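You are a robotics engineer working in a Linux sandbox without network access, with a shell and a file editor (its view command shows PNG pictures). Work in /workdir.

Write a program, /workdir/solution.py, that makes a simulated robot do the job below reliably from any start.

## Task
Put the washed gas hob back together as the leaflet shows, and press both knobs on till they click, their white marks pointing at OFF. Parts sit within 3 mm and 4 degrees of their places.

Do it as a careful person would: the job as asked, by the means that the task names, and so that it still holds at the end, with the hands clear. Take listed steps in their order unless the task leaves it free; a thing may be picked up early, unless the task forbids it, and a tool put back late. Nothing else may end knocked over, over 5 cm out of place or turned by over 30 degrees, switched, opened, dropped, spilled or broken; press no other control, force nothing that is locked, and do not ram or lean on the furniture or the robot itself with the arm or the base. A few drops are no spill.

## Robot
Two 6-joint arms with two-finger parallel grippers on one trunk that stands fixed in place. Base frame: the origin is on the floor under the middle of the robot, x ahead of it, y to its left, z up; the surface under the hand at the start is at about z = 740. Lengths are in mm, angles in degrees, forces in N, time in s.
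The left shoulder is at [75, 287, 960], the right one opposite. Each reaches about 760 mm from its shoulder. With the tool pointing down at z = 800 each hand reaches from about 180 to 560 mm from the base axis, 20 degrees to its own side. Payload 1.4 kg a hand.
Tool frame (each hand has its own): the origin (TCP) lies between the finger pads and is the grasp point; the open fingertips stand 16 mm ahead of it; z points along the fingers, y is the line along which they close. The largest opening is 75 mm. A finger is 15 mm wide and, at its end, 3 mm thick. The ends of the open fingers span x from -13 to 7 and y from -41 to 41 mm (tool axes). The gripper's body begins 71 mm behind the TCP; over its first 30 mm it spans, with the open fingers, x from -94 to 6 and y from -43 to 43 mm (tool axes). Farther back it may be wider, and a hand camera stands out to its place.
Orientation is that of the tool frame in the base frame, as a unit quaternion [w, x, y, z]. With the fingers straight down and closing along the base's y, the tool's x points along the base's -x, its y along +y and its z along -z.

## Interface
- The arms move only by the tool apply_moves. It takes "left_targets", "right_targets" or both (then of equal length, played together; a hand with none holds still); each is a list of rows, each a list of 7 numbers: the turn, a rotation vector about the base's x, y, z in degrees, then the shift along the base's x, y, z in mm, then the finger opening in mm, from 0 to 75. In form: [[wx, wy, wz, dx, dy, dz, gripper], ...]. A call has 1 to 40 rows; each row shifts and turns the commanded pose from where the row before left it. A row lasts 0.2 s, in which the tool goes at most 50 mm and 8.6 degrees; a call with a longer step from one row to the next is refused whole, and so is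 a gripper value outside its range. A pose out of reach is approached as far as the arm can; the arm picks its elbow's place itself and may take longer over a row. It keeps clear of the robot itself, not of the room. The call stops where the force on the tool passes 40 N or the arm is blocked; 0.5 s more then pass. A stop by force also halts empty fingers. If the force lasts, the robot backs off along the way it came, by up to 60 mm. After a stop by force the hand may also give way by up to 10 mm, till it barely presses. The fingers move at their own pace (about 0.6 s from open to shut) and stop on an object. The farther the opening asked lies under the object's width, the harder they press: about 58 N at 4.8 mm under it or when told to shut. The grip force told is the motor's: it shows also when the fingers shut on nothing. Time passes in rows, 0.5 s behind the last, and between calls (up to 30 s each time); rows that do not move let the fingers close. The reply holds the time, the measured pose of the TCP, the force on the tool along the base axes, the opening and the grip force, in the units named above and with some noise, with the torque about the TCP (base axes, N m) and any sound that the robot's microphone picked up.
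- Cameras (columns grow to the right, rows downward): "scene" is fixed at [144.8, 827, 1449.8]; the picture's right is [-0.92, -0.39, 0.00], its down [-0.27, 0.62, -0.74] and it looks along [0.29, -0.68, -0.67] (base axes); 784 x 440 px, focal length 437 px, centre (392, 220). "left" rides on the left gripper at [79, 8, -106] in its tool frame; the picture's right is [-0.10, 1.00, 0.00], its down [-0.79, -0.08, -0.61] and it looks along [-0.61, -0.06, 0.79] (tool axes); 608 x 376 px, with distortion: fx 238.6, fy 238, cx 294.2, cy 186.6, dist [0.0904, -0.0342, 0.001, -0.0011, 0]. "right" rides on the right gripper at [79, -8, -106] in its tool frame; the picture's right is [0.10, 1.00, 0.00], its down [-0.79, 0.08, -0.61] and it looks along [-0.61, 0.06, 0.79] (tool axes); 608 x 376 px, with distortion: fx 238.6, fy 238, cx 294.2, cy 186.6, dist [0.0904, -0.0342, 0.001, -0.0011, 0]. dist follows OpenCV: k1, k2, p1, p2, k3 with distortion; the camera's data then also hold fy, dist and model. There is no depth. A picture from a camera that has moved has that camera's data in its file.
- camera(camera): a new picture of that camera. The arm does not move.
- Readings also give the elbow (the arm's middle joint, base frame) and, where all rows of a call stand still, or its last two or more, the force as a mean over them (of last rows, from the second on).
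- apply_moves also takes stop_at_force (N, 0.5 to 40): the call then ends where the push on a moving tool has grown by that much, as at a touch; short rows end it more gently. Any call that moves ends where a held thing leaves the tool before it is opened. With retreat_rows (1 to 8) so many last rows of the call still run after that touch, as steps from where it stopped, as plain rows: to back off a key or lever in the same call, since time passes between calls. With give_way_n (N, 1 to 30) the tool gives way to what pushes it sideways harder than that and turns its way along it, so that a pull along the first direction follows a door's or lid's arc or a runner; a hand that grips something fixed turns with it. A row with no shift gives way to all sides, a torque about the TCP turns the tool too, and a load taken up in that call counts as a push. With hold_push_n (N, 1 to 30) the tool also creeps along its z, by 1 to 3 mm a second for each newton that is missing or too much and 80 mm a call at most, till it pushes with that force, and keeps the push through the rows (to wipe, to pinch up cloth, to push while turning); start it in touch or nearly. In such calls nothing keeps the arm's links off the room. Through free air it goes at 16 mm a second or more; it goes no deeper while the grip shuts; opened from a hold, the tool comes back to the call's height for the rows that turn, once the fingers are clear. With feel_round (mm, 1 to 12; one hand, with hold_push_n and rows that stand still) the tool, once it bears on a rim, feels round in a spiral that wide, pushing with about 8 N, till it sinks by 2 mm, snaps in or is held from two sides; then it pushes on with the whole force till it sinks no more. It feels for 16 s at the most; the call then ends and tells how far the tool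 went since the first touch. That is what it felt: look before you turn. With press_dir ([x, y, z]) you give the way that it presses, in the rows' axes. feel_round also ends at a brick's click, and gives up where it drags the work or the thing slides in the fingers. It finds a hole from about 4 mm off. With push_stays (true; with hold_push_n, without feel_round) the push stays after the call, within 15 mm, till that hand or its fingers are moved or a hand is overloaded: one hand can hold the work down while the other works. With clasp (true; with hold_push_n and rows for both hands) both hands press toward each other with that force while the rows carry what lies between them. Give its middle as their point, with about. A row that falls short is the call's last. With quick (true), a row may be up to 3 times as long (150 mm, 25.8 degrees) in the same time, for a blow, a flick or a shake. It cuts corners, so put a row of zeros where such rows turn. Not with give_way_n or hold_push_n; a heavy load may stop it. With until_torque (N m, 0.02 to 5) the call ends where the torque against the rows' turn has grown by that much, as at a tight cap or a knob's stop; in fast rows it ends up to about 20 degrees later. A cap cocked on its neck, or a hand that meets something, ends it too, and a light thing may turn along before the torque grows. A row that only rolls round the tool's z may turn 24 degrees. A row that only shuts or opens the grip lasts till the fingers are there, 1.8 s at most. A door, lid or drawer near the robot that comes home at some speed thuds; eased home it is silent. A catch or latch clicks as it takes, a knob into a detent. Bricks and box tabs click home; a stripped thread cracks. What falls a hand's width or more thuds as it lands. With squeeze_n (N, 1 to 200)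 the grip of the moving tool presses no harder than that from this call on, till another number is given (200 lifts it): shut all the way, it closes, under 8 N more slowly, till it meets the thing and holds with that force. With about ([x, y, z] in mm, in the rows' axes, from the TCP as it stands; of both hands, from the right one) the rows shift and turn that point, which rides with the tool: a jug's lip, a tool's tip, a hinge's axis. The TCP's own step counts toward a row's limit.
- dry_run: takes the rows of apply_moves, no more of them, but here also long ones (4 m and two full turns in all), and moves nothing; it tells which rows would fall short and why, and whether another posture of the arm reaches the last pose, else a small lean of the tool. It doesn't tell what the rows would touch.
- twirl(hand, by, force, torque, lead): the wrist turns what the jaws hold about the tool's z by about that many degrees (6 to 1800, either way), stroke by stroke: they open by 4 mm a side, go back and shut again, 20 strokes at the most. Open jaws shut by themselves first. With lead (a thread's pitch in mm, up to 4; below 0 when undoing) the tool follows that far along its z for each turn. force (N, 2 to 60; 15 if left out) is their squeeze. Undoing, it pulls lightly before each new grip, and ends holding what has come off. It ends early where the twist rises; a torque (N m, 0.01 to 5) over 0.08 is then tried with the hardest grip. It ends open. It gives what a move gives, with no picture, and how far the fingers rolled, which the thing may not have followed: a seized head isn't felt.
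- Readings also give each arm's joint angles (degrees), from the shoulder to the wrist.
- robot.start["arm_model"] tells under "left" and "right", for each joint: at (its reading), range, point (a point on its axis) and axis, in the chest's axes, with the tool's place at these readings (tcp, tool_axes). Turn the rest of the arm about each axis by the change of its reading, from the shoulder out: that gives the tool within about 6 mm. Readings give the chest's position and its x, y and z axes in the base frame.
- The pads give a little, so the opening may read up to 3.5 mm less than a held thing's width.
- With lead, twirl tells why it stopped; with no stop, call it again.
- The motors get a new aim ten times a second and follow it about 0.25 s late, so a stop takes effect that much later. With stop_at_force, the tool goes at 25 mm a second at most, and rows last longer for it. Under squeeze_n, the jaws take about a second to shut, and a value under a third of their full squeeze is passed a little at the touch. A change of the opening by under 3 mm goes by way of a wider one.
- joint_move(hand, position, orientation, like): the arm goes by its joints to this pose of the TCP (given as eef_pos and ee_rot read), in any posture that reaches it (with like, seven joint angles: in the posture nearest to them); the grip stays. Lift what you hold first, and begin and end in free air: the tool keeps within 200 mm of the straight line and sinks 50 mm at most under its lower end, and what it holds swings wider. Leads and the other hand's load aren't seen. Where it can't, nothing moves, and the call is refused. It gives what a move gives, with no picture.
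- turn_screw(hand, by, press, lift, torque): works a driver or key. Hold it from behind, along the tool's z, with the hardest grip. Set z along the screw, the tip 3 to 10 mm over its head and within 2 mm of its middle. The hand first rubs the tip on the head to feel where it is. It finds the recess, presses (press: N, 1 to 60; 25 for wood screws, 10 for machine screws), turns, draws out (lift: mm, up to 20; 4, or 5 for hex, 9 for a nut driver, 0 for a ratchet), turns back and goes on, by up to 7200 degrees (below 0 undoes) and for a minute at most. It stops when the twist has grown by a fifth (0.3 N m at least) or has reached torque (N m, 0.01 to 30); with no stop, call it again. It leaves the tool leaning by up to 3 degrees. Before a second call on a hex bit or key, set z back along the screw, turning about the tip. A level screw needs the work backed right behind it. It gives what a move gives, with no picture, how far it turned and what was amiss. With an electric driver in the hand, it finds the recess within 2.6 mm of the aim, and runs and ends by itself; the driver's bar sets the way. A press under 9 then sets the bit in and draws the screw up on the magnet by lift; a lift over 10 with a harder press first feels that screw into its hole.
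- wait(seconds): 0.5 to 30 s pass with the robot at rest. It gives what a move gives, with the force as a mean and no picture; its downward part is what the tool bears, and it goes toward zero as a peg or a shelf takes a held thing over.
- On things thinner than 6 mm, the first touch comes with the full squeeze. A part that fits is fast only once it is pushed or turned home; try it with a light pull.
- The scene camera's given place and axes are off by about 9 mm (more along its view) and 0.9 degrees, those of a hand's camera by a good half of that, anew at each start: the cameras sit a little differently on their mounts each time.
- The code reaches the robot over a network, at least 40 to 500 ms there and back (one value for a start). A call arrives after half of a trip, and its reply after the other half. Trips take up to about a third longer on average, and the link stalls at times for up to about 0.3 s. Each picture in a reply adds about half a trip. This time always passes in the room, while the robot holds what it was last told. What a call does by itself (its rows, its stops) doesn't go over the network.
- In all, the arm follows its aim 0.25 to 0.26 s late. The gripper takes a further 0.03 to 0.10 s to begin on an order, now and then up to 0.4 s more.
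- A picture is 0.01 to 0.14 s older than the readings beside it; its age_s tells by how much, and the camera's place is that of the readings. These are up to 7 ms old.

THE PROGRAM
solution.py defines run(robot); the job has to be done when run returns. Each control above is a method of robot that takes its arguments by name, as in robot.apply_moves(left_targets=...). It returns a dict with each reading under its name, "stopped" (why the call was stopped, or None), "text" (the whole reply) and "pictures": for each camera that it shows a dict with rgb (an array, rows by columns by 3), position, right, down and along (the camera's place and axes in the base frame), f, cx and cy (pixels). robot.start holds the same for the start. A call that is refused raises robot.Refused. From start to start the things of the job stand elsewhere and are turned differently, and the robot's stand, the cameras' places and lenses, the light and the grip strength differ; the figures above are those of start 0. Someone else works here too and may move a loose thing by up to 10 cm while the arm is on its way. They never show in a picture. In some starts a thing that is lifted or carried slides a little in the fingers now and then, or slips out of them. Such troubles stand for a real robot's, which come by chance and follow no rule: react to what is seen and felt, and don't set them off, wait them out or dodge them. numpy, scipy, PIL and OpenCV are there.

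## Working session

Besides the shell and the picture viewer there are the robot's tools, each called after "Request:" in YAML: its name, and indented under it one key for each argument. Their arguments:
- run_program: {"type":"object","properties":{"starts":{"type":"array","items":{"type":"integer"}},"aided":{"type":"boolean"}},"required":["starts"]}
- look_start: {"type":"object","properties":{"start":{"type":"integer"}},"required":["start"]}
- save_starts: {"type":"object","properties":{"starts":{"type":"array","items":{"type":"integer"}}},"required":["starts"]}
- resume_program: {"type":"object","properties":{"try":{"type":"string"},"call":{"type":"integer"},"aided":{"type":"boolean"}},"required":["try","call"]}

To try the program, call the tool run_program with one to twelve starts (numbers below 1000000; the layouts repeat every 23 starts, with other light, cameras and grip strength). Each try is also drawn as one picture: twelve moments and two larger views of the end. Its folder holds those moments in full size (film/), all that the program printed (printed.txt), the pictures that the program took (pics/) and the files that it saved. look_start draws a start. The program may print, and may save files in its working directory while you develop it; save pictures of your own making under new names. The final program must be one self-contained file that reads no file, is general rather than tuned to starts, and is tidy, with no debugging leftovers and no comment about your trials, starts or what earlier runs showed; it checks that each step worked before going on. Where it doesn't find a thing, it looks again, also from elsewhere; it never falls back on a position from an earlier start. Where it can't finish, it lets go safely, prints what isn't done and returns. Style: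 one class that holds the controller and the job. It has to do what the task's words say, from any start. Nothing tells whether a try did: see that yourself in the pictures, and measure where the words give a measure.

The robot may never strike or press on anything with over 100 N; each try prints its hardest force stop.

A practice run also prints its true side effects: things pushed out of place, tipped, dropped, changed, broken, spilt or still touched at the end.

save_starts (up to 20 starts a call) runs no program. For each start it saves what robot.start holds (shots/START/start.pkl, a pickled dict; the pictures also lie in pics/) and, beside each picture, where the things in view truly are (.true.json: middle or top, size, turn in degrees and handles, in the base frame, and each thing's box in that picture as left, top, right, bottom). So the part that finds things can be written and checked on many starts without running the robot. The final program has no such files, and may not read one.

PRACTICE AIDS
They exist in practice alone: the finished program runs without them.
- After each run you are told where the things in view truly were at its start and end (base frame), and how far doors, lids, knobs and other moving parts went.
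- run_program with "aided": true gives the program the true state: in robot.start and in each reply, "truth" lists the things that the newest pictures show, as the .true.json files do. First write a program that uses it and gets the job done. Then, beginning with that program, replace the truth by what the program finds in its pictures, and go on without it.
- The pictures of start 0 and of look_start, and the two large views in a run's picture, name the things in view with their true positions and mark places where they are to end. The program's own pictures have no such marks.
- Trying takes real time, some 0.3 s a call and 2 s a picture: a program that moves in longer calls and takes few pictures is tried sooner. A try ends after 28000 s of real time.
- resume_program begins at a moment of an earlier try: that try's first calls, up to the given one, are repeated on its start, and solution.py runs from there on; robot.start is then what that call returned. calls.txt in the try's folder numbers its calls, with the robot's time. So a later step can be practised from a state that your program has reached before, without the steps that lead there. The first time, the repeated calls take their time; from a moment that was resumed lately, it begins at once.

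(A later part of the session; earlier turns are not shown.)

```bash
cd /workdir; cat dev/job.py | head -500
```

```text
from arm import *
from models import *
# ---------------------------------------------------------------- the controller and the job

BEARINGS = np.arange(0, 360, 10)
TILTS = (-26, -19, -12, -5, 3, 11, 20, 27, 34, 40, 45, 50, 55, 60)
FREE_SIGHT = unit(np.array([0, -.36, 1]))       # a line of sight that the fingers leave free
LYING_FLAT, LYING_ANYHOW = spread((5, 5, 1.5), (.7, .7, 8)), spread((5, 5, 3), (6, 6, 8))
STILL = np.radians([.04, .06, .08, .08, .1, .25])       # joint steps too small to bother with
RUN_UP = np.radians(.9)         # a joint sticks and jumps over shorter ways than this
MOST_BIAS = np.radians([.6, 1.2, 1.5, 1.8, 1, 1])
SHOULDER = np.eye(6)[1]
RELAY_COST = 4.0
MOUNT_GUESSES = [(x, y, z) for x, y in ((0, 0), (6, 0), (-6, 0), (0, 6), (0, -6)) for z in range(-24, 25, 8)]

# What each arm looks at first: a point (outward, away, up from the hob's middle), distance, swing and tilt.
SURVEY = [(20, 0, 0, 270, -25, 25), (70, -20, 0, 230, 25, 35), (40, -40, 0, 260, 0, 10),
          (110, -200, -50, 310, 0, 5), (340, -180, -50, 310, 0, 5), (330, 50, -50, 310, -15, 15)]


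class HobAssembly:
    """Puts the hob together. A step that goes wrong raises RuntimeError, and its part is tried anew."""

    def __init__(self, robot):
        self.robot = robot
        self.arms = [self.new_arm("left", 1), self.new_arm("right", -1)]
        self.hob = None         # the hob's pose; all other poses are measured against it
        self.front = None       # the same, turned so that its y points away from the robot
        self.wall = -BODY_SIDE - 10     # the wall on the right is no nearer than the robot's plate and the parts allow
        self.parts = []
        self.spots = []         # places on the table where a part has lain
        self.lost_at = None     # where a part was last known to be before it went missing
        self.tried = []         # grasps already tried on the part in work
        self.clicked = False    # whether the last thing heard of a knob was that it took hold

    def new_arm(self, name, side):
        arm = SimpleNamespace(name=name, side=side, shoulder=np.array([60.0, 300 * side, 960]), opening=75, load=None,
                              calibration=EXPECTED.copy(), doubt=np.diag(DOUBT ** 2), sightings=0, finger_sightings=0,
                              play=np.zeros(6), bias=np.radians([0, -.14, 0, -.07, 0, 0]), parked=False, astray=False)
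        arm.q = self.joints_in(self.robot.start, arm)
        arm.command = forward(0, arm.q)
        arm.width = self.robot.start[name + "_gripper_width"]
        arm.last_look = forward(arm.shoulder, arm.q)
        arm.mount = inv(arm.last_look) @ camera_pose(self.robot.start["pictures"][name])
        return arm

    # ------------------------------------------------------------ moving

    @staticmethod
    def joints_in(reply, arm):
        """The arm's joint angles in a reply, sharpened by the finer reading of the tool's position."""
        a = reply[arm.name + "_joint angles"]
        q = np.radians([-arm.side * a[0], a[1], a[3], a[4], arm.side * (a[5] - 90), arm.side * a[6]])
        miss = apply(inv(forward(arm.shoulder, q)), reply[arm.name + "_eef_pos"])
        return q + np.linalg.pinv(jacobian(lambda angles: forward(0, angles), q)[:3], .1) @ miss

    @staticmethod
    def note_joints(arm, q):
        arm.play, arm.q = np.clip(arm.play + (q - arm.q) / PLAY_WIDTH, -1, 1), q

    def tool(self, arm):
        return true_tool(arm, arm.q, arm.calibration)

    def send(self, arm, aims):
        """Leads the arm's command through these joint angles, a row each, in steps as the robot will round them."""
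        rows = []
        for aim in aims:
            goal = forward(0, aim)
            turn, shift = np.degrees(rotvec(goal[:3, :3] @ arm.command[:3, :3].T)), (goal - arm.command)[:3, 3]
            pieces = int(max(np.linalg.norm(turn) / 8, np.linalg.norm(shift) / 45)) + 1
            turn, shift = (turn / pieces).round(2), (shift / pieces).round(1)
            arm.command = pose(arm.command[:3, 3] + pieces * shift, rot(np.radians(pieces * turn)) @ arm.command[:3, :3])
            rows += [[*turn.tolist(), *shift.tolist(), float(arm.opening)]] * pieces
        for first in range(0, len(rows), 40):
            self.heed(arm, self.robot.apply_moves(**{arm.name + "_targets": rows[first:first + 40]}))

    def heed(self, arm, reply):
        """Takes the readings from a move's reply, and raises if the move fell short."""
        self.listen(reply)
        self.note_joints(arm, self.joints_in(reply, arm))
        arm.posture, arm.width, arm.parked = reply[arm.name + "_joint angles"], reply[arm.name + "_gripper_width"], False
        trouble = reply["stopped"] or next((key for key in reply if "hand out of reach" in key), None)
        if trouble:
            arm.command, arm.astray = forward(0, arm.q), True
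            raise RuntimeError(f"the {arm.name} arm was stopped: {trouble}")

    def rebase(self, arm):
        """After a stop the arm's command is only roughly known; this commands its present pose outright."""
        arm.command, arm.astray = forward(0, arm.q), False
        turn = np.roll(Rotation.from_matrix(arm.command[:3, :3]).as_quat(), 1)
        self.heed(arm, self.robot.joint_move(hand=arm.name, position=(arm.shoulder + arm.command[:3, 3]).tolist(),
                                             orientation=turn.tolist(), like=list(map(float, arm.posture))))

    def listen(self, reply):
        sounds = str(reply.get("heard"))
        if "snap" in sounds or "pop" in sounds:
            self.clicked = sounds.rfind("snap") > sounds.rfind("pop")
        return reply

    def relax(self, arm, push=0.0):
        """Eases the aims to where the joints are, so that the hand presses down with no more than so many newtons."""
        self.send(arm, np.linspace(inverse(0, arm.command), arm.q + arm.bias + push * yielding(arm.q, PAD), 8))

    def set_fingers(self, arm, opening):
        arm.opening = opening
        self.send(arm, [inverse(0, arm.command)] * 2)

    @staticmethod
    def bearing(arm, q):
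        """The aim that holds the joints at these angles, with the load that the hand bears."""
        return q + arm.bias - (0 if arm.load is None else arm.load.kind.weight * yielding(q, arm.grip[:3, 3]))

    def drive(self, arm, waypoints, pace=24, free=True):
        """Moves by the joints through the waypoints, each aimed ahead by its friction, its play and its bias.

        In free air, what a joint misses at the end corrects its bias.
        """
        if arm.astray:
            self.rebase(arm)
        aims = []
        for goal in waypoints:
            sense = np.sign(goal - arm.q) * (np.abs(goal - arm.q) > STILL)
            step = np.abs(sense) * (goal - arm.q - arm.calibration[PLAY] * (sense - arm.play))
            way = [forward(0, arm.q + share * step) for share in np.linspace(0, 1, 7)]
            count = int(6 * max(max(np.linalg.norm(d[:3]) / pace, np.linalg.norm(d[3:]) / np.radians(pace / 5.5))
                                for d in map(offset, way, way[1:]))) + 1 + 2 * sense.any()
            first, last = (self.bearing(arm, q) + sense * friction_lag(q) for q in (arm.q, arm.q + step))
            aims += [first + (last - first) * (1 - np.cos(np.pi * k / count)) / 2 for k in range(1, count + 1)]
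            self.note_joints(arm, arm.q + step)
        end = arm.q
        self.send(arm, aims + aims[-1:])
        if free and np.linalg.norm((forward(0, end) - forward(0, arm.q))[:3, 3]) > 28:
            self.relax(arm)
            raise RuntimeError(f"the {arm.name} hand is held up on its way")
        if free:
            arm.bias = np.clip(arm.bias + .4 * (end - arm.q) * (np.abs(step) > RUN_UP / 2), -MOST_BIAS, MOST_BIAS)

    def trim(self, arm, frame, shift, turn=None):
        """Shifts a frame on the tool a little sideways, and turns it, by the wrist, which moves more finely than the arm."""
        rates, step = rates_of(arm, frame), np.zeros(6)
        if turn is None:
            step[3:5] = np.linalg.solve(rates[:2, 3:5], shift)
        else:
            step[3:] = np.linalg.solve(rates[[0, 1, 5], 3:], [*shift, np.radians(turn)])
        step *= np.abs(step) > STILL
        run_up = np.sign(step) * np.maximum(np.abs(step), RUN_UP)
        self.drive(arm, [arm.q + step - run_up, arm.q + step], pace=8)

    def rise(self, arm, height):
        self.drive(arm, [self.reachable(arm, lifted(self.tool(arm), height))], pace=8)

    def reachable(self, arm, tool):
        """Joint angles for this pose, or for one drawn back toward the shoulder as far as the arm needs."""
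        back = unit((arm.shoulder - tool[:3, 3]) * [1, 1, 0])
        for distance in range(0, 400, 4):
            q = joints_for(arm, pose(back * distance) @ tool)
            if q[2] > JOINT_LOW[2] + np.radians(6):
                break
        return np.clip(q, JOINT_LOW + np.radians(3), JOINT_HIGH - np.radians(3))

    def travel(self, arm, goal):
        """Goes up, across and down to a pose, no higher than needed to keep clear of everything."""
        for other in self.arms:
            if other is not arm and not other.parked and self.hob is not None:
                self.park(other)
        self.cross(arm, goal)

    def cross(self, arm, goal):
        start, ways = self.tool(arm), []
        for height in np.arange(min(start[2, 3], goal[2, 3]), max(start[2, 3], goal[2, 3], 1000) + 1, 12):
            a, b = (self.reachable(arm, lifted(p, max(height - p[2, 3], 0))) for p in (start, goal))
            tools = [true_tool(arm, a + share * (b - a), arm.calibration) for share in np.linspace(0, 1, 25)]
            gaps = self.clearance(arm, tools, max(arm.width, arm.opening), walls=False)
            ways.append(((np.maximum(28 - gaps, 0) ** 2).sum(), a, b))
            if gaps.min() > 28:
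                break
        _, a, b = min(ways, key=lambda way: way[0])
        self.drive(arm, [a, b, self.reachable(arm, goal)], pace=24 if arm.load is None else 18)

    def park(self, arm):
        middle = 0 if self.hob is None else self.hob[1, 3] / 2
        self.cross(arm, pose((220, max(middle + 380 * arm.side, self.wall + 110), 1020), facing(20 * arm.side, 15)))
        arm.parked = True

    def clearance(self, arm, tools, opening, gripped=None, walls=True):
        """For each pose of the tool, the gap between the hand with its load and all else but the part to be gripped."""
        tools, balls = np.array(tools), hand_balls(arm, opening)
        if self.hob is None:
            return np.full(len(tools), np.inf)
        if arm.load is not None:
            points = apply(arm.grip, arm.load.kind.model.points[::5])
            balls = np.vstack([balls, np.c_[points, np.zeros(len(points))]])
        q = np.array([joints_for(arm, tool) for tool in tools])
        balls = np.tile(np.vstack([balls, np.zeros(4)]), (len(q), 1, 1))
        balls[:, -1] = [wrist_ball(angles) for angles in q]
        p, own = (np.einsum("nij,nkj->nki", t[:, :3, :3], balls[..., :3]) + t[:, None, :3, 3]
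                  for t in (tools, np.array([forward(arm.shoulder, angles) for angles in q])))
        x, y, z = np.moveaxis(apply(inv(self.front), p), -1, 0)
        if gripped is not None:
            z[:, :12] += 14     # fingertips are meant to come close to what the part lies on
        things = [apply(self.hob, HOB.points[HOB.points[:, 2] > 8])]
        things += [apply(part.place, part.kind.model.points) for part in self.parts
                   if part is not gripped and part is not arm.load]
        hob = np.linalg.norm(np.maximum([np.abs(x) - HOB_HALF[0], np.abs(y) - HOB_HALF[1], z], 0), axis=0)
        body = np.linalg.norm(np.maximum([own[..., 0] - BODY_FRONT, own[..., 2] - BODY_TOP], 0), axis=0)
        leaflet = np.maximum(.87 * (HOB_HALF[1] - y) + .5 * (z + PLATE_HEIGHT), np.abs(x) - 270)
        gaps = [z + PLATE_HEIGHT, hob, body, leaflet, cKDTree(np.vstack(things)).query(p, distance_upper_bound=80)[0]]
        gaps += [p[..., 1] - self.wall, 660 - np.abs(x)] * walls
        return (np.min(gaps, axis=0) - balls[..., 3]).min(1)

    def strain(self, arm, tools, point, opening, gripped=None):
        """What speaks against each of these poses: joints near their limits, things near the hand, the point out of sight."""
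        q = np.array([joints_for(arm, lifted(tool, 15)) for tool in tools])
        room, gap = room_in_joints(q), np.zeros(len(q))
        if (room > 8).any():
            gap[room > 8] = self.clearance(arm, np.array(tools)[room > 8], opening, gripped)
        x, _, z, _ = (np.array(tools) @ arm.mount[:, 3] + [0, 0, 30, 0]).T
        sight = x + (point[0] - 30 - x) * np.maximum(z - BODY_TOP, 0) / np.maximum(z - point[2], 1)
        cost = (np.maximum([(30 - room) / 12, (16 - gap) / 6, (BODY_FRONT + 10 - sight) / 6], 0) ** 2).sum(0)
        cost += 20 * (gap < 1) + ((q[:, [0, 4, 5]] / [1.5, .8, 1.5]) ** 2).sum(1)
        return np.where((room > 8) & (gap > -3), cost, np.inf)

    # ------------------------------------------------------------ seeing

    def look(self, arm):
        """Takes a picture with the hand's camera and calibrates the arm on what it shows of the hob."""
        picture = self.listen(self.robot.camera(camera=arm.name))["pictures"][arm.name]
        view, tool = develop(picture), camera_pose(picture) @ inv(arm.mount)
        view.arm, view.q = arm, inverse(arm.shoulder, tool)
        moved = offset(arm.last_look, tool)
        fade = np.ones(len(DOUBT))
        fade[LOCAL] = .85 * np.exp(-np.linalg.norm(moved[:3]) / 80 - np.linalg.norm(moved[3:]) / .3)
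        arm.calibration, arm.last_look = arm.calibration * fade, tool
        arm.doubt = arm.doubt * np.outer(fade, fade) + np.diag(DOUBT ** 2 * (1 - fade ** 2))
        self.place_camera(view)
        if arm.finger_sightings < 5 and arm.width > 70:
            self.calibrate_on_fingers(view)
        self.calibrate_on_hob(view)
        return view

    @staticmethod
    def camera_at(view, x):
        return true_tool(view.arm, view.q, x) @ nudged(view.arm.mount, x[MOUNT])

    def place_camera(self, view):
        arm = view.arm
        view.camera, view.tool = self.camera_at(view, arm.calibration), inv(nudged(arm.mount, arm.calibration[MOUNT]))
        view.robot = [(fingers(round(arm.width * 2) / 2), view.tool), (HAND_BODY, view.tool), (BODY, inv(view.camera))]

    def scenery(self, view, but=None, hob=True):
        """The known things in a picture, with their poses in the camera."""
        arm, things = view.arm, list(view.robot)
        if hob:
            things.append((HOB, inv(view.camera) @ self.hob))
        for part in self.parts:
            if part is not but:
                things.append((part.kind.model, view.tool @ arm.grip if part is arm.load else inv(view.camera) @ part.place))
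        return things

    @staticmethod
    def expectation(arm, place_of):
        """A pose that depends on the calibration, and the information matrix of that forecast."""
        rates = jacobian(place_of, arm.calibration)
        return place_of(arm.calibration), np.linalg.inv(rates @ arm.doubt @ rates.T)

    def learn(self, view, place_of, found, trust=1.0):
        """A Kalman update of the arm's calibration by a pose found in the picture."""
        arm, x, info = view.arm, view.arm.calibration, found.info * trust
        for _ in range(2):
            rates = jacobian(place_of, x)
            spreads = rates @ arm.doubt @ rates.T
            miss = offset(place_of(x), found.place) + rates @ (x - arm.calibration)
            x = arm.calibration + arm.doubt @ rates.T @ np.linalg.solve(spreads, miss)
        doubt = arm.doubt - arm.doubt @ rates.T @ np.linalg.solve(np.eye(6) + info @ spreads, info) @ rates @ arm.doubt
        arm.calibration, arm.doubt = x, (doubt + doubt.T) / 2
        self.place_camera(view)

    def calibrate_on_fingers(self, view):
        def tool_in_camera(x):
            return inv(nudged(view.arm.mount, x[MOUNT]))
        arm, model = view.arm, view.robot[0][0]
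        place, prior = self.expectation(arm, tool_in_camera)
        if not arm.finger_sightings:
            tries = [inv(arm.mount @ pose(shift)) for shift in MOUNT_GUESSES]
            tries = [fit(view, model, place, prior, [(HAND_BODY, start)], (16, 10, 6, 4, 3, 2), start) for start in tries]
            view.tool = max(tries, key=lambda found: found.share).place
        found = fit(view, model, place, prior, [(HAND_BODY, view.tool)], (6, 4, 3, 2), view.tool)
        if found.share > .6:
            self.learn(view, tool_in_camera, found, trust=.3)
            arm.finger_sightings += 1
        self.place_camera(view)

    def calibrate_on_hob(self, view):
        def hob_in_camera(x):
            return inv(self.camera_at(view, x)) @ self.hob
        arm, others = view.arm, self.scenery(view, hob=False)
        if self.hob is None and not self.discover_hob(view):
            return
        place, prior = self.expectation(arm, hob_in_camera)
        found = fit(view, HOB, place, prior, others, (4, 3, 2, 2) if arm.sightings > 5 else (9, 6, 4, 3, 2, 2))
        if found.share < .8 and arm.sightings < 6:
            tries = [fit(view, HOB, place, prior, others, start=guess) for guess in hob_guesses(view, view.camera, others)
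                     if np.linalg.norm(offset(place, guess)[3:]) < .5]
            found = max([found, *tries], key=lambda f: f.share * min(f.count, 150))
        elif found.share < .65 and found.seen > 90:
            doubt, arm.doubt = arm.doubt, arm.doubt + np.diag(SURPRISE ** 2)
            wider = fit(view, HOB, *self.expectation(arm, hob_in_camera), others, (12, 8, 5, 3, 2, 2))
            found, arm.doubt = (wider, arm.doubt) if wider.share > max(found.share + .2, .7) else (found, doubt)
        view.hob = found
        if (found.share > .55 and found.count > 25) if arm.sightings > 3 else (found.share > .77 and found.count > 200):
            self.learn(view, hob_in_camera, found)
            arm.sightings += 1

    def discover_hob(self, view):
        tries = [fit(view, HOB, guess, spread(20, 6), view.robot) for guess in hob_guesses(view, view.camera, view.robot)]
        tries = [found for found in tries if found.share > .77 and found.count > 200]
        if tries:
            seen = view.camera @ max(tries, key=lambda found: found.share).place
            self.hob = pose((*seen[:2, 3], TABLE + PLATE_HEIGHT), yaw=yaw_of(seen))
            self.front = self.hob @ pose(yaw=0 if self.hob[0, 1] > 0 else 180)
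        return bool(tries)

    def look_at(self, arm, point, distance=300, swing=0, tilt=12):
        """Takes a picture of a point from a pose that suits the arm, swung round the point by about so many degrees."""
        outward = np.degrees(np.arctan2(*(point - arm.shoulder)[1::-1]))
        choices = np.array([(a, t) for a in range(-50, 51, 10) for t in range(-16, 57, 8)])
        tools = [pose(point, facing(outward + a, t)) @ pose(-apply(arm.mount, FREE_SIGHT * distance)) for a, t in choices]
        costs = self.strain(arm, tools, point, 120) / 3 + (((choices - [swing, tilt]) / [14, 10]) ** 2).sum(1)
        if np.isinf(costs.min()):
            return None
        arm.opening = 75
        self.travel(arm, tools[costs.argmin()])
        return self.look(arm)

    def survey(self):
        """Lets each arm find the hob and learn its own errors on it from several sides, and then finds the parts."""
        for arm in self.arms:
            self.park(arm)
        views = []
        for arm in self.arms:
            self.sight_hob(arm)
            for i, (x, y, z, distance, swing, tilt) in enumerate(SURVEY):
                view = self.look_at(arm, apply(self.front, (x * -arm.side, y, z)), distance, swing * arm.side, tilt)
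                if i < 3 and arm is self.arms[0]:
                    self.anchor(arm)
                elif i >= 3:
                    views.append(view)
        self.collect(views, KINDS)

    def sight_hob(self, arm):
        for x, y in ((560, 50), (660, 30), (460, 50), (560, -60), (560, 150), (660, -60), (460, -60)):
            point = np.array([x, y * arm.side, TABLE + PLATE_HEIGHT])
            if self.hob is None:
                self.look_at(arm, point - [40, 0, 0], 380, 15 * arm.side, 20)
            else:
                self.look_at(arm, point + (self.hob[:3, 3] - [560, 0, point[2]]), 330, 15 * arm.side, 20)
            if arm.sightings:
                return
        raise RuntimeError("the hob is not to be seen")

    def anchor(self, arm):
        """Shifts and turns the hob's assumed pose, so that this arm's shoulder comes to stand where it is meant to."""
        base = arm.calibration[BASE]
        change = pose(arm.shoulder) @ inv(pose(arm.shoulder + [*base[:2], 0], yaw=np.degrees(base[5])))
        self.hob, self.front = change @ self.hob, change @ self.front
        base[:] = offset(pose(arm.shoulder), change @ nudged(pose(arm.shoulder), base))

    def examine(self, view, kind, place, others, prior=LYING_FLAT, reaches=(5, 3, 2, 2), start=None, known=False):
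        """Fits a part near this pose in the camera; the result's quality is 0 where it can't be that part."""
        found = fit(view, kind.model, place, prior, others, reaches, start)
        if not kind.period:
            found.place = found.place @ pose(yaw=-yaw_of(inv(place) @ found.place))
        whole = len(visible_edges(view, kind.model, found.place, ()).points)
        found.quality = 0.0
        if known and found.count >= 10 or found.count >= 20 and colour_fits(view, kind, found.place, others):
            if kind.model is not KNOB or mark_fits(view, found.place):
                found.quality = found.share * min(found.seen / whole / .7, 1)
        return found

    def sight(self, view, slope, kind, place, span, others):
        """Looks for a part within span of this pose in the camera, turned in any way."""
        turns = {0: [0], 90: range(-40, 50, 10), 360: range(0, 360, 45)}[kind.period]
        score, place = max((scan(view, slope, kind.model, place @ pose(yaw=turn), span) for turn in turns),
                           key=lambda result: result[0])
        if score < .25:
            return SimpleNamespace(place=place, quality=0.0)
        if kind.period == 360:
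            place = max((scan(view, slope, kind.model, place @ pose(yaw=turn), 6) for turn in range(0, 360, 12)),
                        key=lambda result: result[0])[1]
            return max((self.examine(view, kind, place @ pose(yaw=turn), others) for turn in (0, 180)), key=lambda f: f.quality)
        return self.examine(view, kind, place, others)

    def sightings(self, view, kind, level):
        """All places on a level plane where the picture seems to show a part of this kind."""
        others = self.scenery(view, hob=level == TABLE)
        slope, eye = slopes(view, others, kind.brass), view.camera[:3, 3]
        uv = np.array([(u, v) for u in range(44, view.grey.shape[1], 87) for v in range(40, view.grey.shape[0] - 80, 70)])
        for ray in np.c_[unbend(view, uv), np.ones(len(uv))] @ view.camera[:3, :3].T:
            at = eye + ray * (eye[2] - level) / max(-ray[2], .01)
            distance = np.linalg.norm(at - eye)
            if distance < 460:
                found = self.sight(view, slope, kind, inv(view.camera) @ pose(at), .16 * distance ** 2 / (eye[2] - level), others)
                place = view.camera @ found.place
                x, y = apply(inv(self.front), place[:3, 3])[:2]
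                on_hob = (np.abs([x, y]) < HOB_HALF).all()
                quality = found.quality * share_in_frame(view, kind.model, found.place)
                if quality > .5 and abs(x) < 580 and y < (280 if abs(x) > 200 else 125) and on_hob == (level > TABLE):
                    yield SimpleNamespace(kind=kind, place=place, seat=None, flat=True, quality=quality - distance / 3000)

    def collect(self, views, kinds, levels=(TABLE,), earlier=()):
        """Adds the missing parts that these pictures show, and then those of an earlier list that nothing speaks against."""
        seen = [part for view in views if view for kind in kinds if self.missing(kind) for level in levels
                for part in self.sightings(view, kind, level)]
        for part in [*sorted(seen, key=lambda part: -part.quality), *earlier]:
            if self.missing(part.kind) and self.is_free(part.kind, part.place, share=.7):
                self.parts.append(part)
                self.wall = min(self.wall, part.place[1, 3] - min(part.kind.radius, 70) - 10)

    def missing(self, kind):
        return len(kind.seats) - sum(part.kind is kind for part in self.parts)

    def is_free(self, kind, place, but=None, share=1.0):
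        return all(np.linalg.norm((part.place - place)[:2, 3]) > share * (min(part.kind.radius, 75) + min(kind.radius, 75))
                   for part in self.parts if part is not but and part.seat is None)

    def search(self, kind, near=None):
        """Looks for a missing part: first round its last place, then everywhere, taking stock of all loose parts anew."""
        def view_of(point, swing):
            return self.look_at(min(self.arms, key=lambda arm: np.linalg.norm(arm.shoulder - point)), point, 300, swing)

        levels = TABLE, TABLE + PLATE_HEIGHT
        for swing in (0, 30, -30) * (near is not None):
            self.collect([view_of(near, swing)], [kind], levels)
            if not self.missing(kind):
                return
        for swing in (20, -20, 0):
            views = [view_of(apply(self.front, (x * side, y, z)), swing * side) for side in (1, -1) for x, y, z, *_ in SURVEY[2:]]
            loose = [part for part in self.parts if part.seat is None]
            self.parts = [part for part in self.parts if part.seat is not None]
            self.collect(views, KINDS, levels, loose)
            if not self.missing(kind):
                return
        raise RuntimeError(f"a {kind.name} is not to be found")

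    def forget(self, part):
        """Drops a part that has gone from the list, so that it is searched for."""
        self.parts = [other for other in self.parts if other is not part]
        self.lost_at = part.place[:3, 3]

    def track(self, view, part, span=10):
        """Measures a lying part anew, unless the robot itself is in the way."""
        others, place = self.scenery(view, but=part), inv(view.camera) @ part.place
        if share_in_sight(view, part.kind.model, place, view.robot[-1:]) < .5:
            return
        found = self.examine(view, part.kind, place, others, LYING_FLAT if part.flat else LYING_ANYHOW, known=True)
        if found.quality < .6:
            again = self.sight(view, slopes(view, view.robot, part.kind.brass), part.kind, place, span, others)
            found = max(found, again, key=lambda f: f.quality)
        if found.quality < .35:
            self.forget(part)
            raise RuntimeError(f"the {part.kind.name} is not where it was")
        part.place = view.camera @ found.place

    def track_load(self, view):
        """Measures how the held part sits in the fingers; it may have slid between the pads or turned about them."""
        arm, kind = view.arm, view.arm.load.kind
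        others, place = self.scenery(view, but=arm.load), view.tool @ arm.first_grip

        def moved(x):
            return nudged(pose(PAD), x) @ inv(pose(PAD)) @ arm.first_grip

        rates = jacobian(moved, np.zeros(6))
        steady, loose = (np.linalg.inv(rates @ np.linalg.inv(give) @ rates.T)
                         for give in (spread(.6, 1.2), spread((3, .7, 4), (3, 8, 3))))
        found = self.examine(view, kind, place, others, steady, start=view.tool @ arm.grip, known=True)
        if found.quality < .85 * arm.best_quality:
            starts = [view.tool @ moved(np.array([x, 0, z, 0, np.radians(turn), 0]))
                      for x, z, turn in ((0, 0, 0), (0, 5, 0), (4, 3, 0), (-4, 3, 0), (0, 0, 10), (0, 0, -10))]
            slid = max((self.examine(view, kind, place, others, loose, (9, 6, 4, 3, 2, 2), start, known=True)
                        for start in starts), key=lambda f: f.quality)
            # A gleaming part looks nearer than it is, so a slide upward needs better proof.
            risen = view.camera[2, :3] @ (apply(slid.place @ inv(arm.first_grip), PAD) - apply(view.tool, PAD))
            if slid.quality > max(found.quality + np.interp(risen, [.5, 3], [.12, .4]), .5):
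                found, arm.first_grip = slid, inv(view.tool) @ slid.place
        if found.quality > .4:
            arm.grip, arm.best_quality = inv(view.tool) @ found.place, max(found.quality, .95 * arm.best_quality)

    # ------------------------------------------------------------ planning

    def grasp_costs(self, part, place, any_bearing=False):
        """The strain of each grasp of the part at this place, by arm, grip, tilt and bearing."""
        kind = part.kind
        costs = np.full((2, len(kind.grips), len(TILTS), len(BEARINGS)), np.inf)
        for a, arm in enumerate(self.arms):
            outward = np.degrees(np.arctan2(*(place[:3, 3] - arm.shoulder)[1::-1]))
            usable = np.abs(wrap(yaw_of(place) + BEARINGS - outward)) < 110
            if kind.period == 90 and not any_bearing:
                usable &= BEARINGS % 90 == 0
            for g, grip in enumerate(kind.grips):
                tools = [grasp_pose(kind, place[:3, 3], yaw_of(place) + bearing, tilt, grip)
```

```bash
cd /workdir; sed -n 500,742p dev/job.py
```

```text
                tools = [grasp_pose(kind, place[:3, 3], yaw_of(place) + bearing, tilt, grip)
                         for tilt in TILTS for bearing in BEARINGS[usable]]
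                costs[a, g][:, usable] = self.strain(arm, tools, place[:3, 3], kind.opening, part).reshape(len(TILTS), -1)
        return costs + ((np.array(TILTS)[:, None] - 12) / 35) ** 2

    def plan(self, part, seat):
        """Chooses the grasp and the part's next pose: its seat, or a spot from which it can be gripped better."""
        kind, count = part.kind, len(BEARINGS)
        turned = (np.arange(count)[:, None] + np.arange(count)) % count

        def carries(start, end):
            return start[..., None] + end[..., turned]      # by arm, grip, tilt, bearing and turn

        still_to_turn = np.where(BEARINGS % (kind.period or 10) == 0, 0, np.inf)
        here, there = self.grasp_costs(part, part.place), self.grasp_costs(part, seat)
        for a, azimuth, tilt in self.tried:
            here[a] += 4 * np.exp(-(wrap(yaw_of(part.place) + BEARINGS - azimuth) / 20) ** 2
                                  - ((np.array(TILTS)[:, None] - tilt) / 15) ** 2)
        there += np.maximum(-5 - np.array(TILTS)[:, None], 0) / 7       # leaning back, the camera judges heights badly
        options = [(carries(here, there) + still_to_turn, seat)]
        if options[0][0].min() > RELAY_COST + 2:
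            spots = [place for radius, place in self.spots if radius > kind.radius - 15] + [part.place]
            spots += [self.hob @ pose((0, SPINDLES[0][1], 0))] * int(kind.radius < 35)
            for spot in spots:
                if self.is_free(kind, spot, but=part, share=1.2) or spot is part.place:
                    spot = pose(spot[:3, 3])
                    between = self.grasp_costs(part, spot, any_bearing=True)
                    onward = (carries(between, there).min((0, 1, 2, 3)) + still_to_turn[turned]).min(1)
                    options.append((carries(here, between) + onward + RELAY_COST, spot))
        costs, site = min(options, key=lambda option: option[0].min())
        if np.isinf(costs.min()):
            raise RuntimeError(f"no grasp brings the {kind.name} to its place")
        a, g, t, b, turn = np.unravel_index(costs.argmin(), costs.shape)
        self.tried.append((a, yaw_of(part.place) + BEARINGS[b], TILTS[t]))
        return SimpleNamespace(arm=self.arms[a], grip=kind.grips[g], tilt=TILTS[t], bearing=BEARINGS[b], cost=costs.min(),
                               target=site @ pose(yaw=BEARINGS[turn]), final=site is seat)

    # ------------------------------------------------------------ handling

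    def pick(self, part, plan):
        arm, kind, planned = plan.arm, part.kind, part.place

        def grasp(height=0.0):
            return lifted(grasp_pose(kind, part.place[:3, 3], yaw_of(part.place) + plan.bearing, plan.tilt, plan.grip), height)

        def follow(span):
            self.track(self.look(arm), part, span)
            if np.linalg.norm(offset(planned, part.place)[:3]) > 20 or abs(wrap(yaw_of(part.place) - yaw_of(planned))) > 12:
                raise RuntimeError(f"the {kind.name} lies elsewhere than planned")

        over = kind.height - kind.tip
        arm.opening = kind.opening
        self.travel(arm, grasp(over + 28))
        follow(25)
        self.drive(arm, [self.reachable(arm, grasp(over + 10))], pace=8)
        self.drive(arm, [self.reachable(arm, grasp())], pace=8)
        for step in range(5):
            follow(10)
            miss = (self.tool(arm) - grasp())[:3, 3]
            if abs(miss[2]) > 1.3 + .3 * step or np.hypot(*miss[:2]) > 4:
                self.drive(arm, [self.reachable(arm, grasp(12)), self.reachable(arm, grasp())], pace=8)
            elif np.hypot(*miss[:2]) > 2 + .3 * step:
                self.trim(arm, pose(PAD), -miss[:2])
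            else:
                break
        self.set_fingers(arm, 0)
        if not -4.5 < arm.width - kind.width < 3 or arm.width < 1.5:
            raise RuntimeError(f"the fingers closed to {arm.width} mm on the {kind.name}")
        arm.load, arm.grip = part, inv(self.tool(arm)) @ part.place
        arm.grip[1, 3] = (inv(grasp()) @ part.place)[1, 3]
        arm.first_grip, arm.best_quality = arm.grip, .9
        if part.flat:
            self.spots.append((kind.radius, part.place))
        self.rise(arm, 25)
        self.track_load(self.look(arm))

    def holding(self, arm, target, height):
        """The joint angles that put the held part so high over its target."""
        return self.reachable(arm, lifted(target, height) @ inv(arm.grip))

    def height_over(self, arm, target):
        return (self.tool(arm) @ arm.grip - target)[2, 3]

    def line_up(self, arm, mouth):
        """Poises the held part a little over this pose, so that the shoulder alone will lower it there."""
        kind = arm.load.kind
        for step in range(8):
            self.track_load(self.look(arm))
            held, sinking = self.tool(arm) @ arm.grip, rates_of(arm, arm.grip)[:3, 1]
            height = self.height_over(arm, mouth)
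            miss = (held - mouth)[:2, 3] - sinking[:2] * height / sinking[2]
            turn = wrap(yaw_of(mouth) - yaw_of(held)) if kind.period else None
            error = np.hypot(*miss) + abs(np.radians(turn or 0)) * kind.radius
            if error > 4 or not 3 < height < 13 or lean_of(held) > 3.5:
                poised = self.holding(arm, mouth, 0) + SHOULDER * 8 / sinking[2]
                self.drive(arm, [self.holding(arm, mouth, 20)] * int(height < 16) + [poised], pace=8)
            elif error > .7 + .1 * step:
                self.trim(arm, arm.grip, -miss, turn)
            else:
                break

    def lower(self, arm, target, mouth=None):
        """Lowers the held part, by the shoulder alone till it is in its seat's mouth, and then straight down until it rests."""
        height, entered = self.height_over(arm, target), arm.q
        if mouth is not None:
            height, entered = mouth - 3, arm.q + SHOULDER * (mouth - 3 - height) / rates_of(arm, arm.grip)[2, 1]
        for _ in range(4):
            way = self.holding(arm, target, max(height - 12, -6)) - self.holding(arm, target, height)
            self.drive(arm, [entered, entered + way], pace=4, free=False)
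            before, height, entered = height, self.height_over(arm, target), arm.q
            if height < 1 or before - height < 2:
                break

    def press_home(self, arm):
        """Presses the held knob straight down, harder and harder, until it clicks."""
        rest, give = arm.q + arm.bias, yielding(arm.q, arm.grip[:3, 3])
        for force in range(7, 26, 3):
            if not self.clicked:
                self.send(arm, [rest + give * (force - less) for less in (2, 1, 0, 0, 0)])
        return self.clicked

    def lay_down(self, arm, spot):
        """Lays the held part on a flat spot."""
        self.travel(arm, lifted(spot, 25) @ inv(arm.grip))
        self.track_load(self.look(arm))
        self.drive(arm, [self.holding(arm, spot, 8)], pace=8)
        self.lower(arm, spot)
        self.track_load(self.look(arm))
        arm.load.flat = True
        self.release(arm)

    def insert(self, arm, seat):
        """Puts the held part into its seat. Where it lands on the rim, the next try makes up for the miss."""
        kind = arm.load.kind
        mouth = lifted(seat, kind.engage)
        self.travel(arm, lifted(mouth, 25) @ inv(arm.grip))
        for _ in range(5):
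            self.line_up(arm, mouth)
            self.lower(arm, seat, kind.engage)
            self.track_load(self.look(arm))
            miss = (self.tool(arm) @ arm.grip - seat)[:3, 3]
            if (miss[2] < 3 or self.clicked) and (kind.model is not KNOB or self.press_home(arm)):
                arm.load.flat = False
                return self.release(arm)
            mouth[:2, 3] -= miss[:2] * min(.6, 1 / np.hypot(*miss[:2]))
            self.drive(arm, [self.holding(arm, mouth, 20)], pace=8)
        raise RuntimeError(f"the {kind.name} does not go down into its place")

    def release(self, arm):
        part = arm.load
        self.relax(arm, 3 * self.clicked)       # a knob that has clicked must not be tugged at
        part.place, arm.load = self.tool(arm) @ arm.grip, None
        self.set_fingers(arm, min(part.kind.width + 14, 75))
        self.rise(arm, part.kind.height - part.kind.tip + 25)

    def measure_in_seat(self, view, part, seat):
        """Measures a part at its seat. Gives the quality of the find, and whether it puts the part amiss."""
        kind, others, place = part.kind, self.scenery(view, but=part), inv(view.camera) @ seat
        snug = self.examine(view, kind, place, others, spread(.7, 1), (3, 2, 2), known=True)
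        starts = [inv(view.camera) @ part.place] + [place @ pose(yaw=turn) for turn in (-10, 10) * (kind.period == 360)]
        loose = max((self.examine(view, kind, place, others, LYING_ANYHOW, (8, 5, 3, 2, 2), start, known=True)
                     for start in starts), key=lambda f: f.quality)
        found = loose if loose.quality > max(snug.quality + .12, .45) else snug
        part.place, miss = view.camera @ found.place, offset(place, found.place)
        return found.quality, np.linalg.norm(miss[:3]) > 2.6 or np.degrees(np.linalg.norm(miss[3:])) > 3.3

    def is_seated(self, arm, part, seat):
        """Whether the part that went down into its seat still looks right; in doubt, a second view decides."""
        quality, amiss = self.measure_in_seat(self.look(arm), part, seat)
        if amiss or quality < .45:
            view = self.look_at(arm, seat[:3, 3], 220)
            amiss = self.measure_in_seat(view, part, seat)[1] if view else amiss
        return not amiss

    def recover(self, arm):
        """After a mishap: lays down what the hand still holds, and takes the open hand up."""
        part = arm.load
        if part is not None and arm.width > max(part.kind.width - 5, 1.5):
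            spots = [place for radius, place in self.spots if radius >= part.kind.radius]
            try:
                self.rise(arm, 30)
                self.lay_down(arm, part.place if part.flat else spots[-1])
            finally:
                if arm.load is not None:
                    self.release(arm)
        elif not arm.parked:
            if part is not None:
                part.place, arm.load = self.tool(arm) @ arm.grip, None
                self.forget(part)
            self.set_fingers(arm, max(arm.opening, min(arm.width + 14, 75)))
            self.rise(arm, 40)

    # ------------------------------------------------------------ the job

    def advance(self, kind, index):
        """Carries a part one leg toward its seat, and tells whether it is then seated."""
        seat = self.hob @ kind.seats[index]
        if self.missing(kind):
            self.search(kind, self.lost_at)
        part = max((part for part in self.parts if part.kind is kind and part.seat is None),
                   key=lambda part: (not part.flat, apply(inv(self.hob), part.place[:3, 3])[0] * kind.seats[index][0, 3]))
        plan, self.clicked = self.plan(part, seat), False
        self.pick(part, plan)
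        if plan.final:
            self.insert(plan.arm, plan.target)
            if self.is_seated(plan.arm, part, plan.target) and (kind.model is not KNOB or self.clicked):
                part.seat = index
        else:
            self.lay_down(plan.arm, plan.target)
            self.tried = []
            self.track(self.look(plan.arm), part)
        return part.seat is not None

    def install(self, kind, index):
        self.tried, troubled = [], False
        for _ in range(10):
            try:
                for arm in self.arms * troubled:
                    self.recover(arm)
                troubled = False
                if self.advance(kind, index):
                    return True
            except (RuntimeError, self.robot.Refused) as trouble:
                print(f"Trying again: {trouble}")
                troubled = True
        return False

    def run(self):
        steps = [(kind, index) for kind in KINDS for index in range(len(kind.seats))]
        try:
            self.survey()
            while steps and self.install(*steps[0]):
                steps.pop(0)
            for arm in self.arms:
                self.recover(arm)
                self.park(arm)
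        except (RuntimeError, self.robot.Refused) as trouble:
            print(f"Giving up: {trouble}")
        print("Not in place: " + ", ".join(kind.name for kind, _ in steps) if steps else "The hob is put together.")


def run(robot):
    HobAssembly(robot).run()
```

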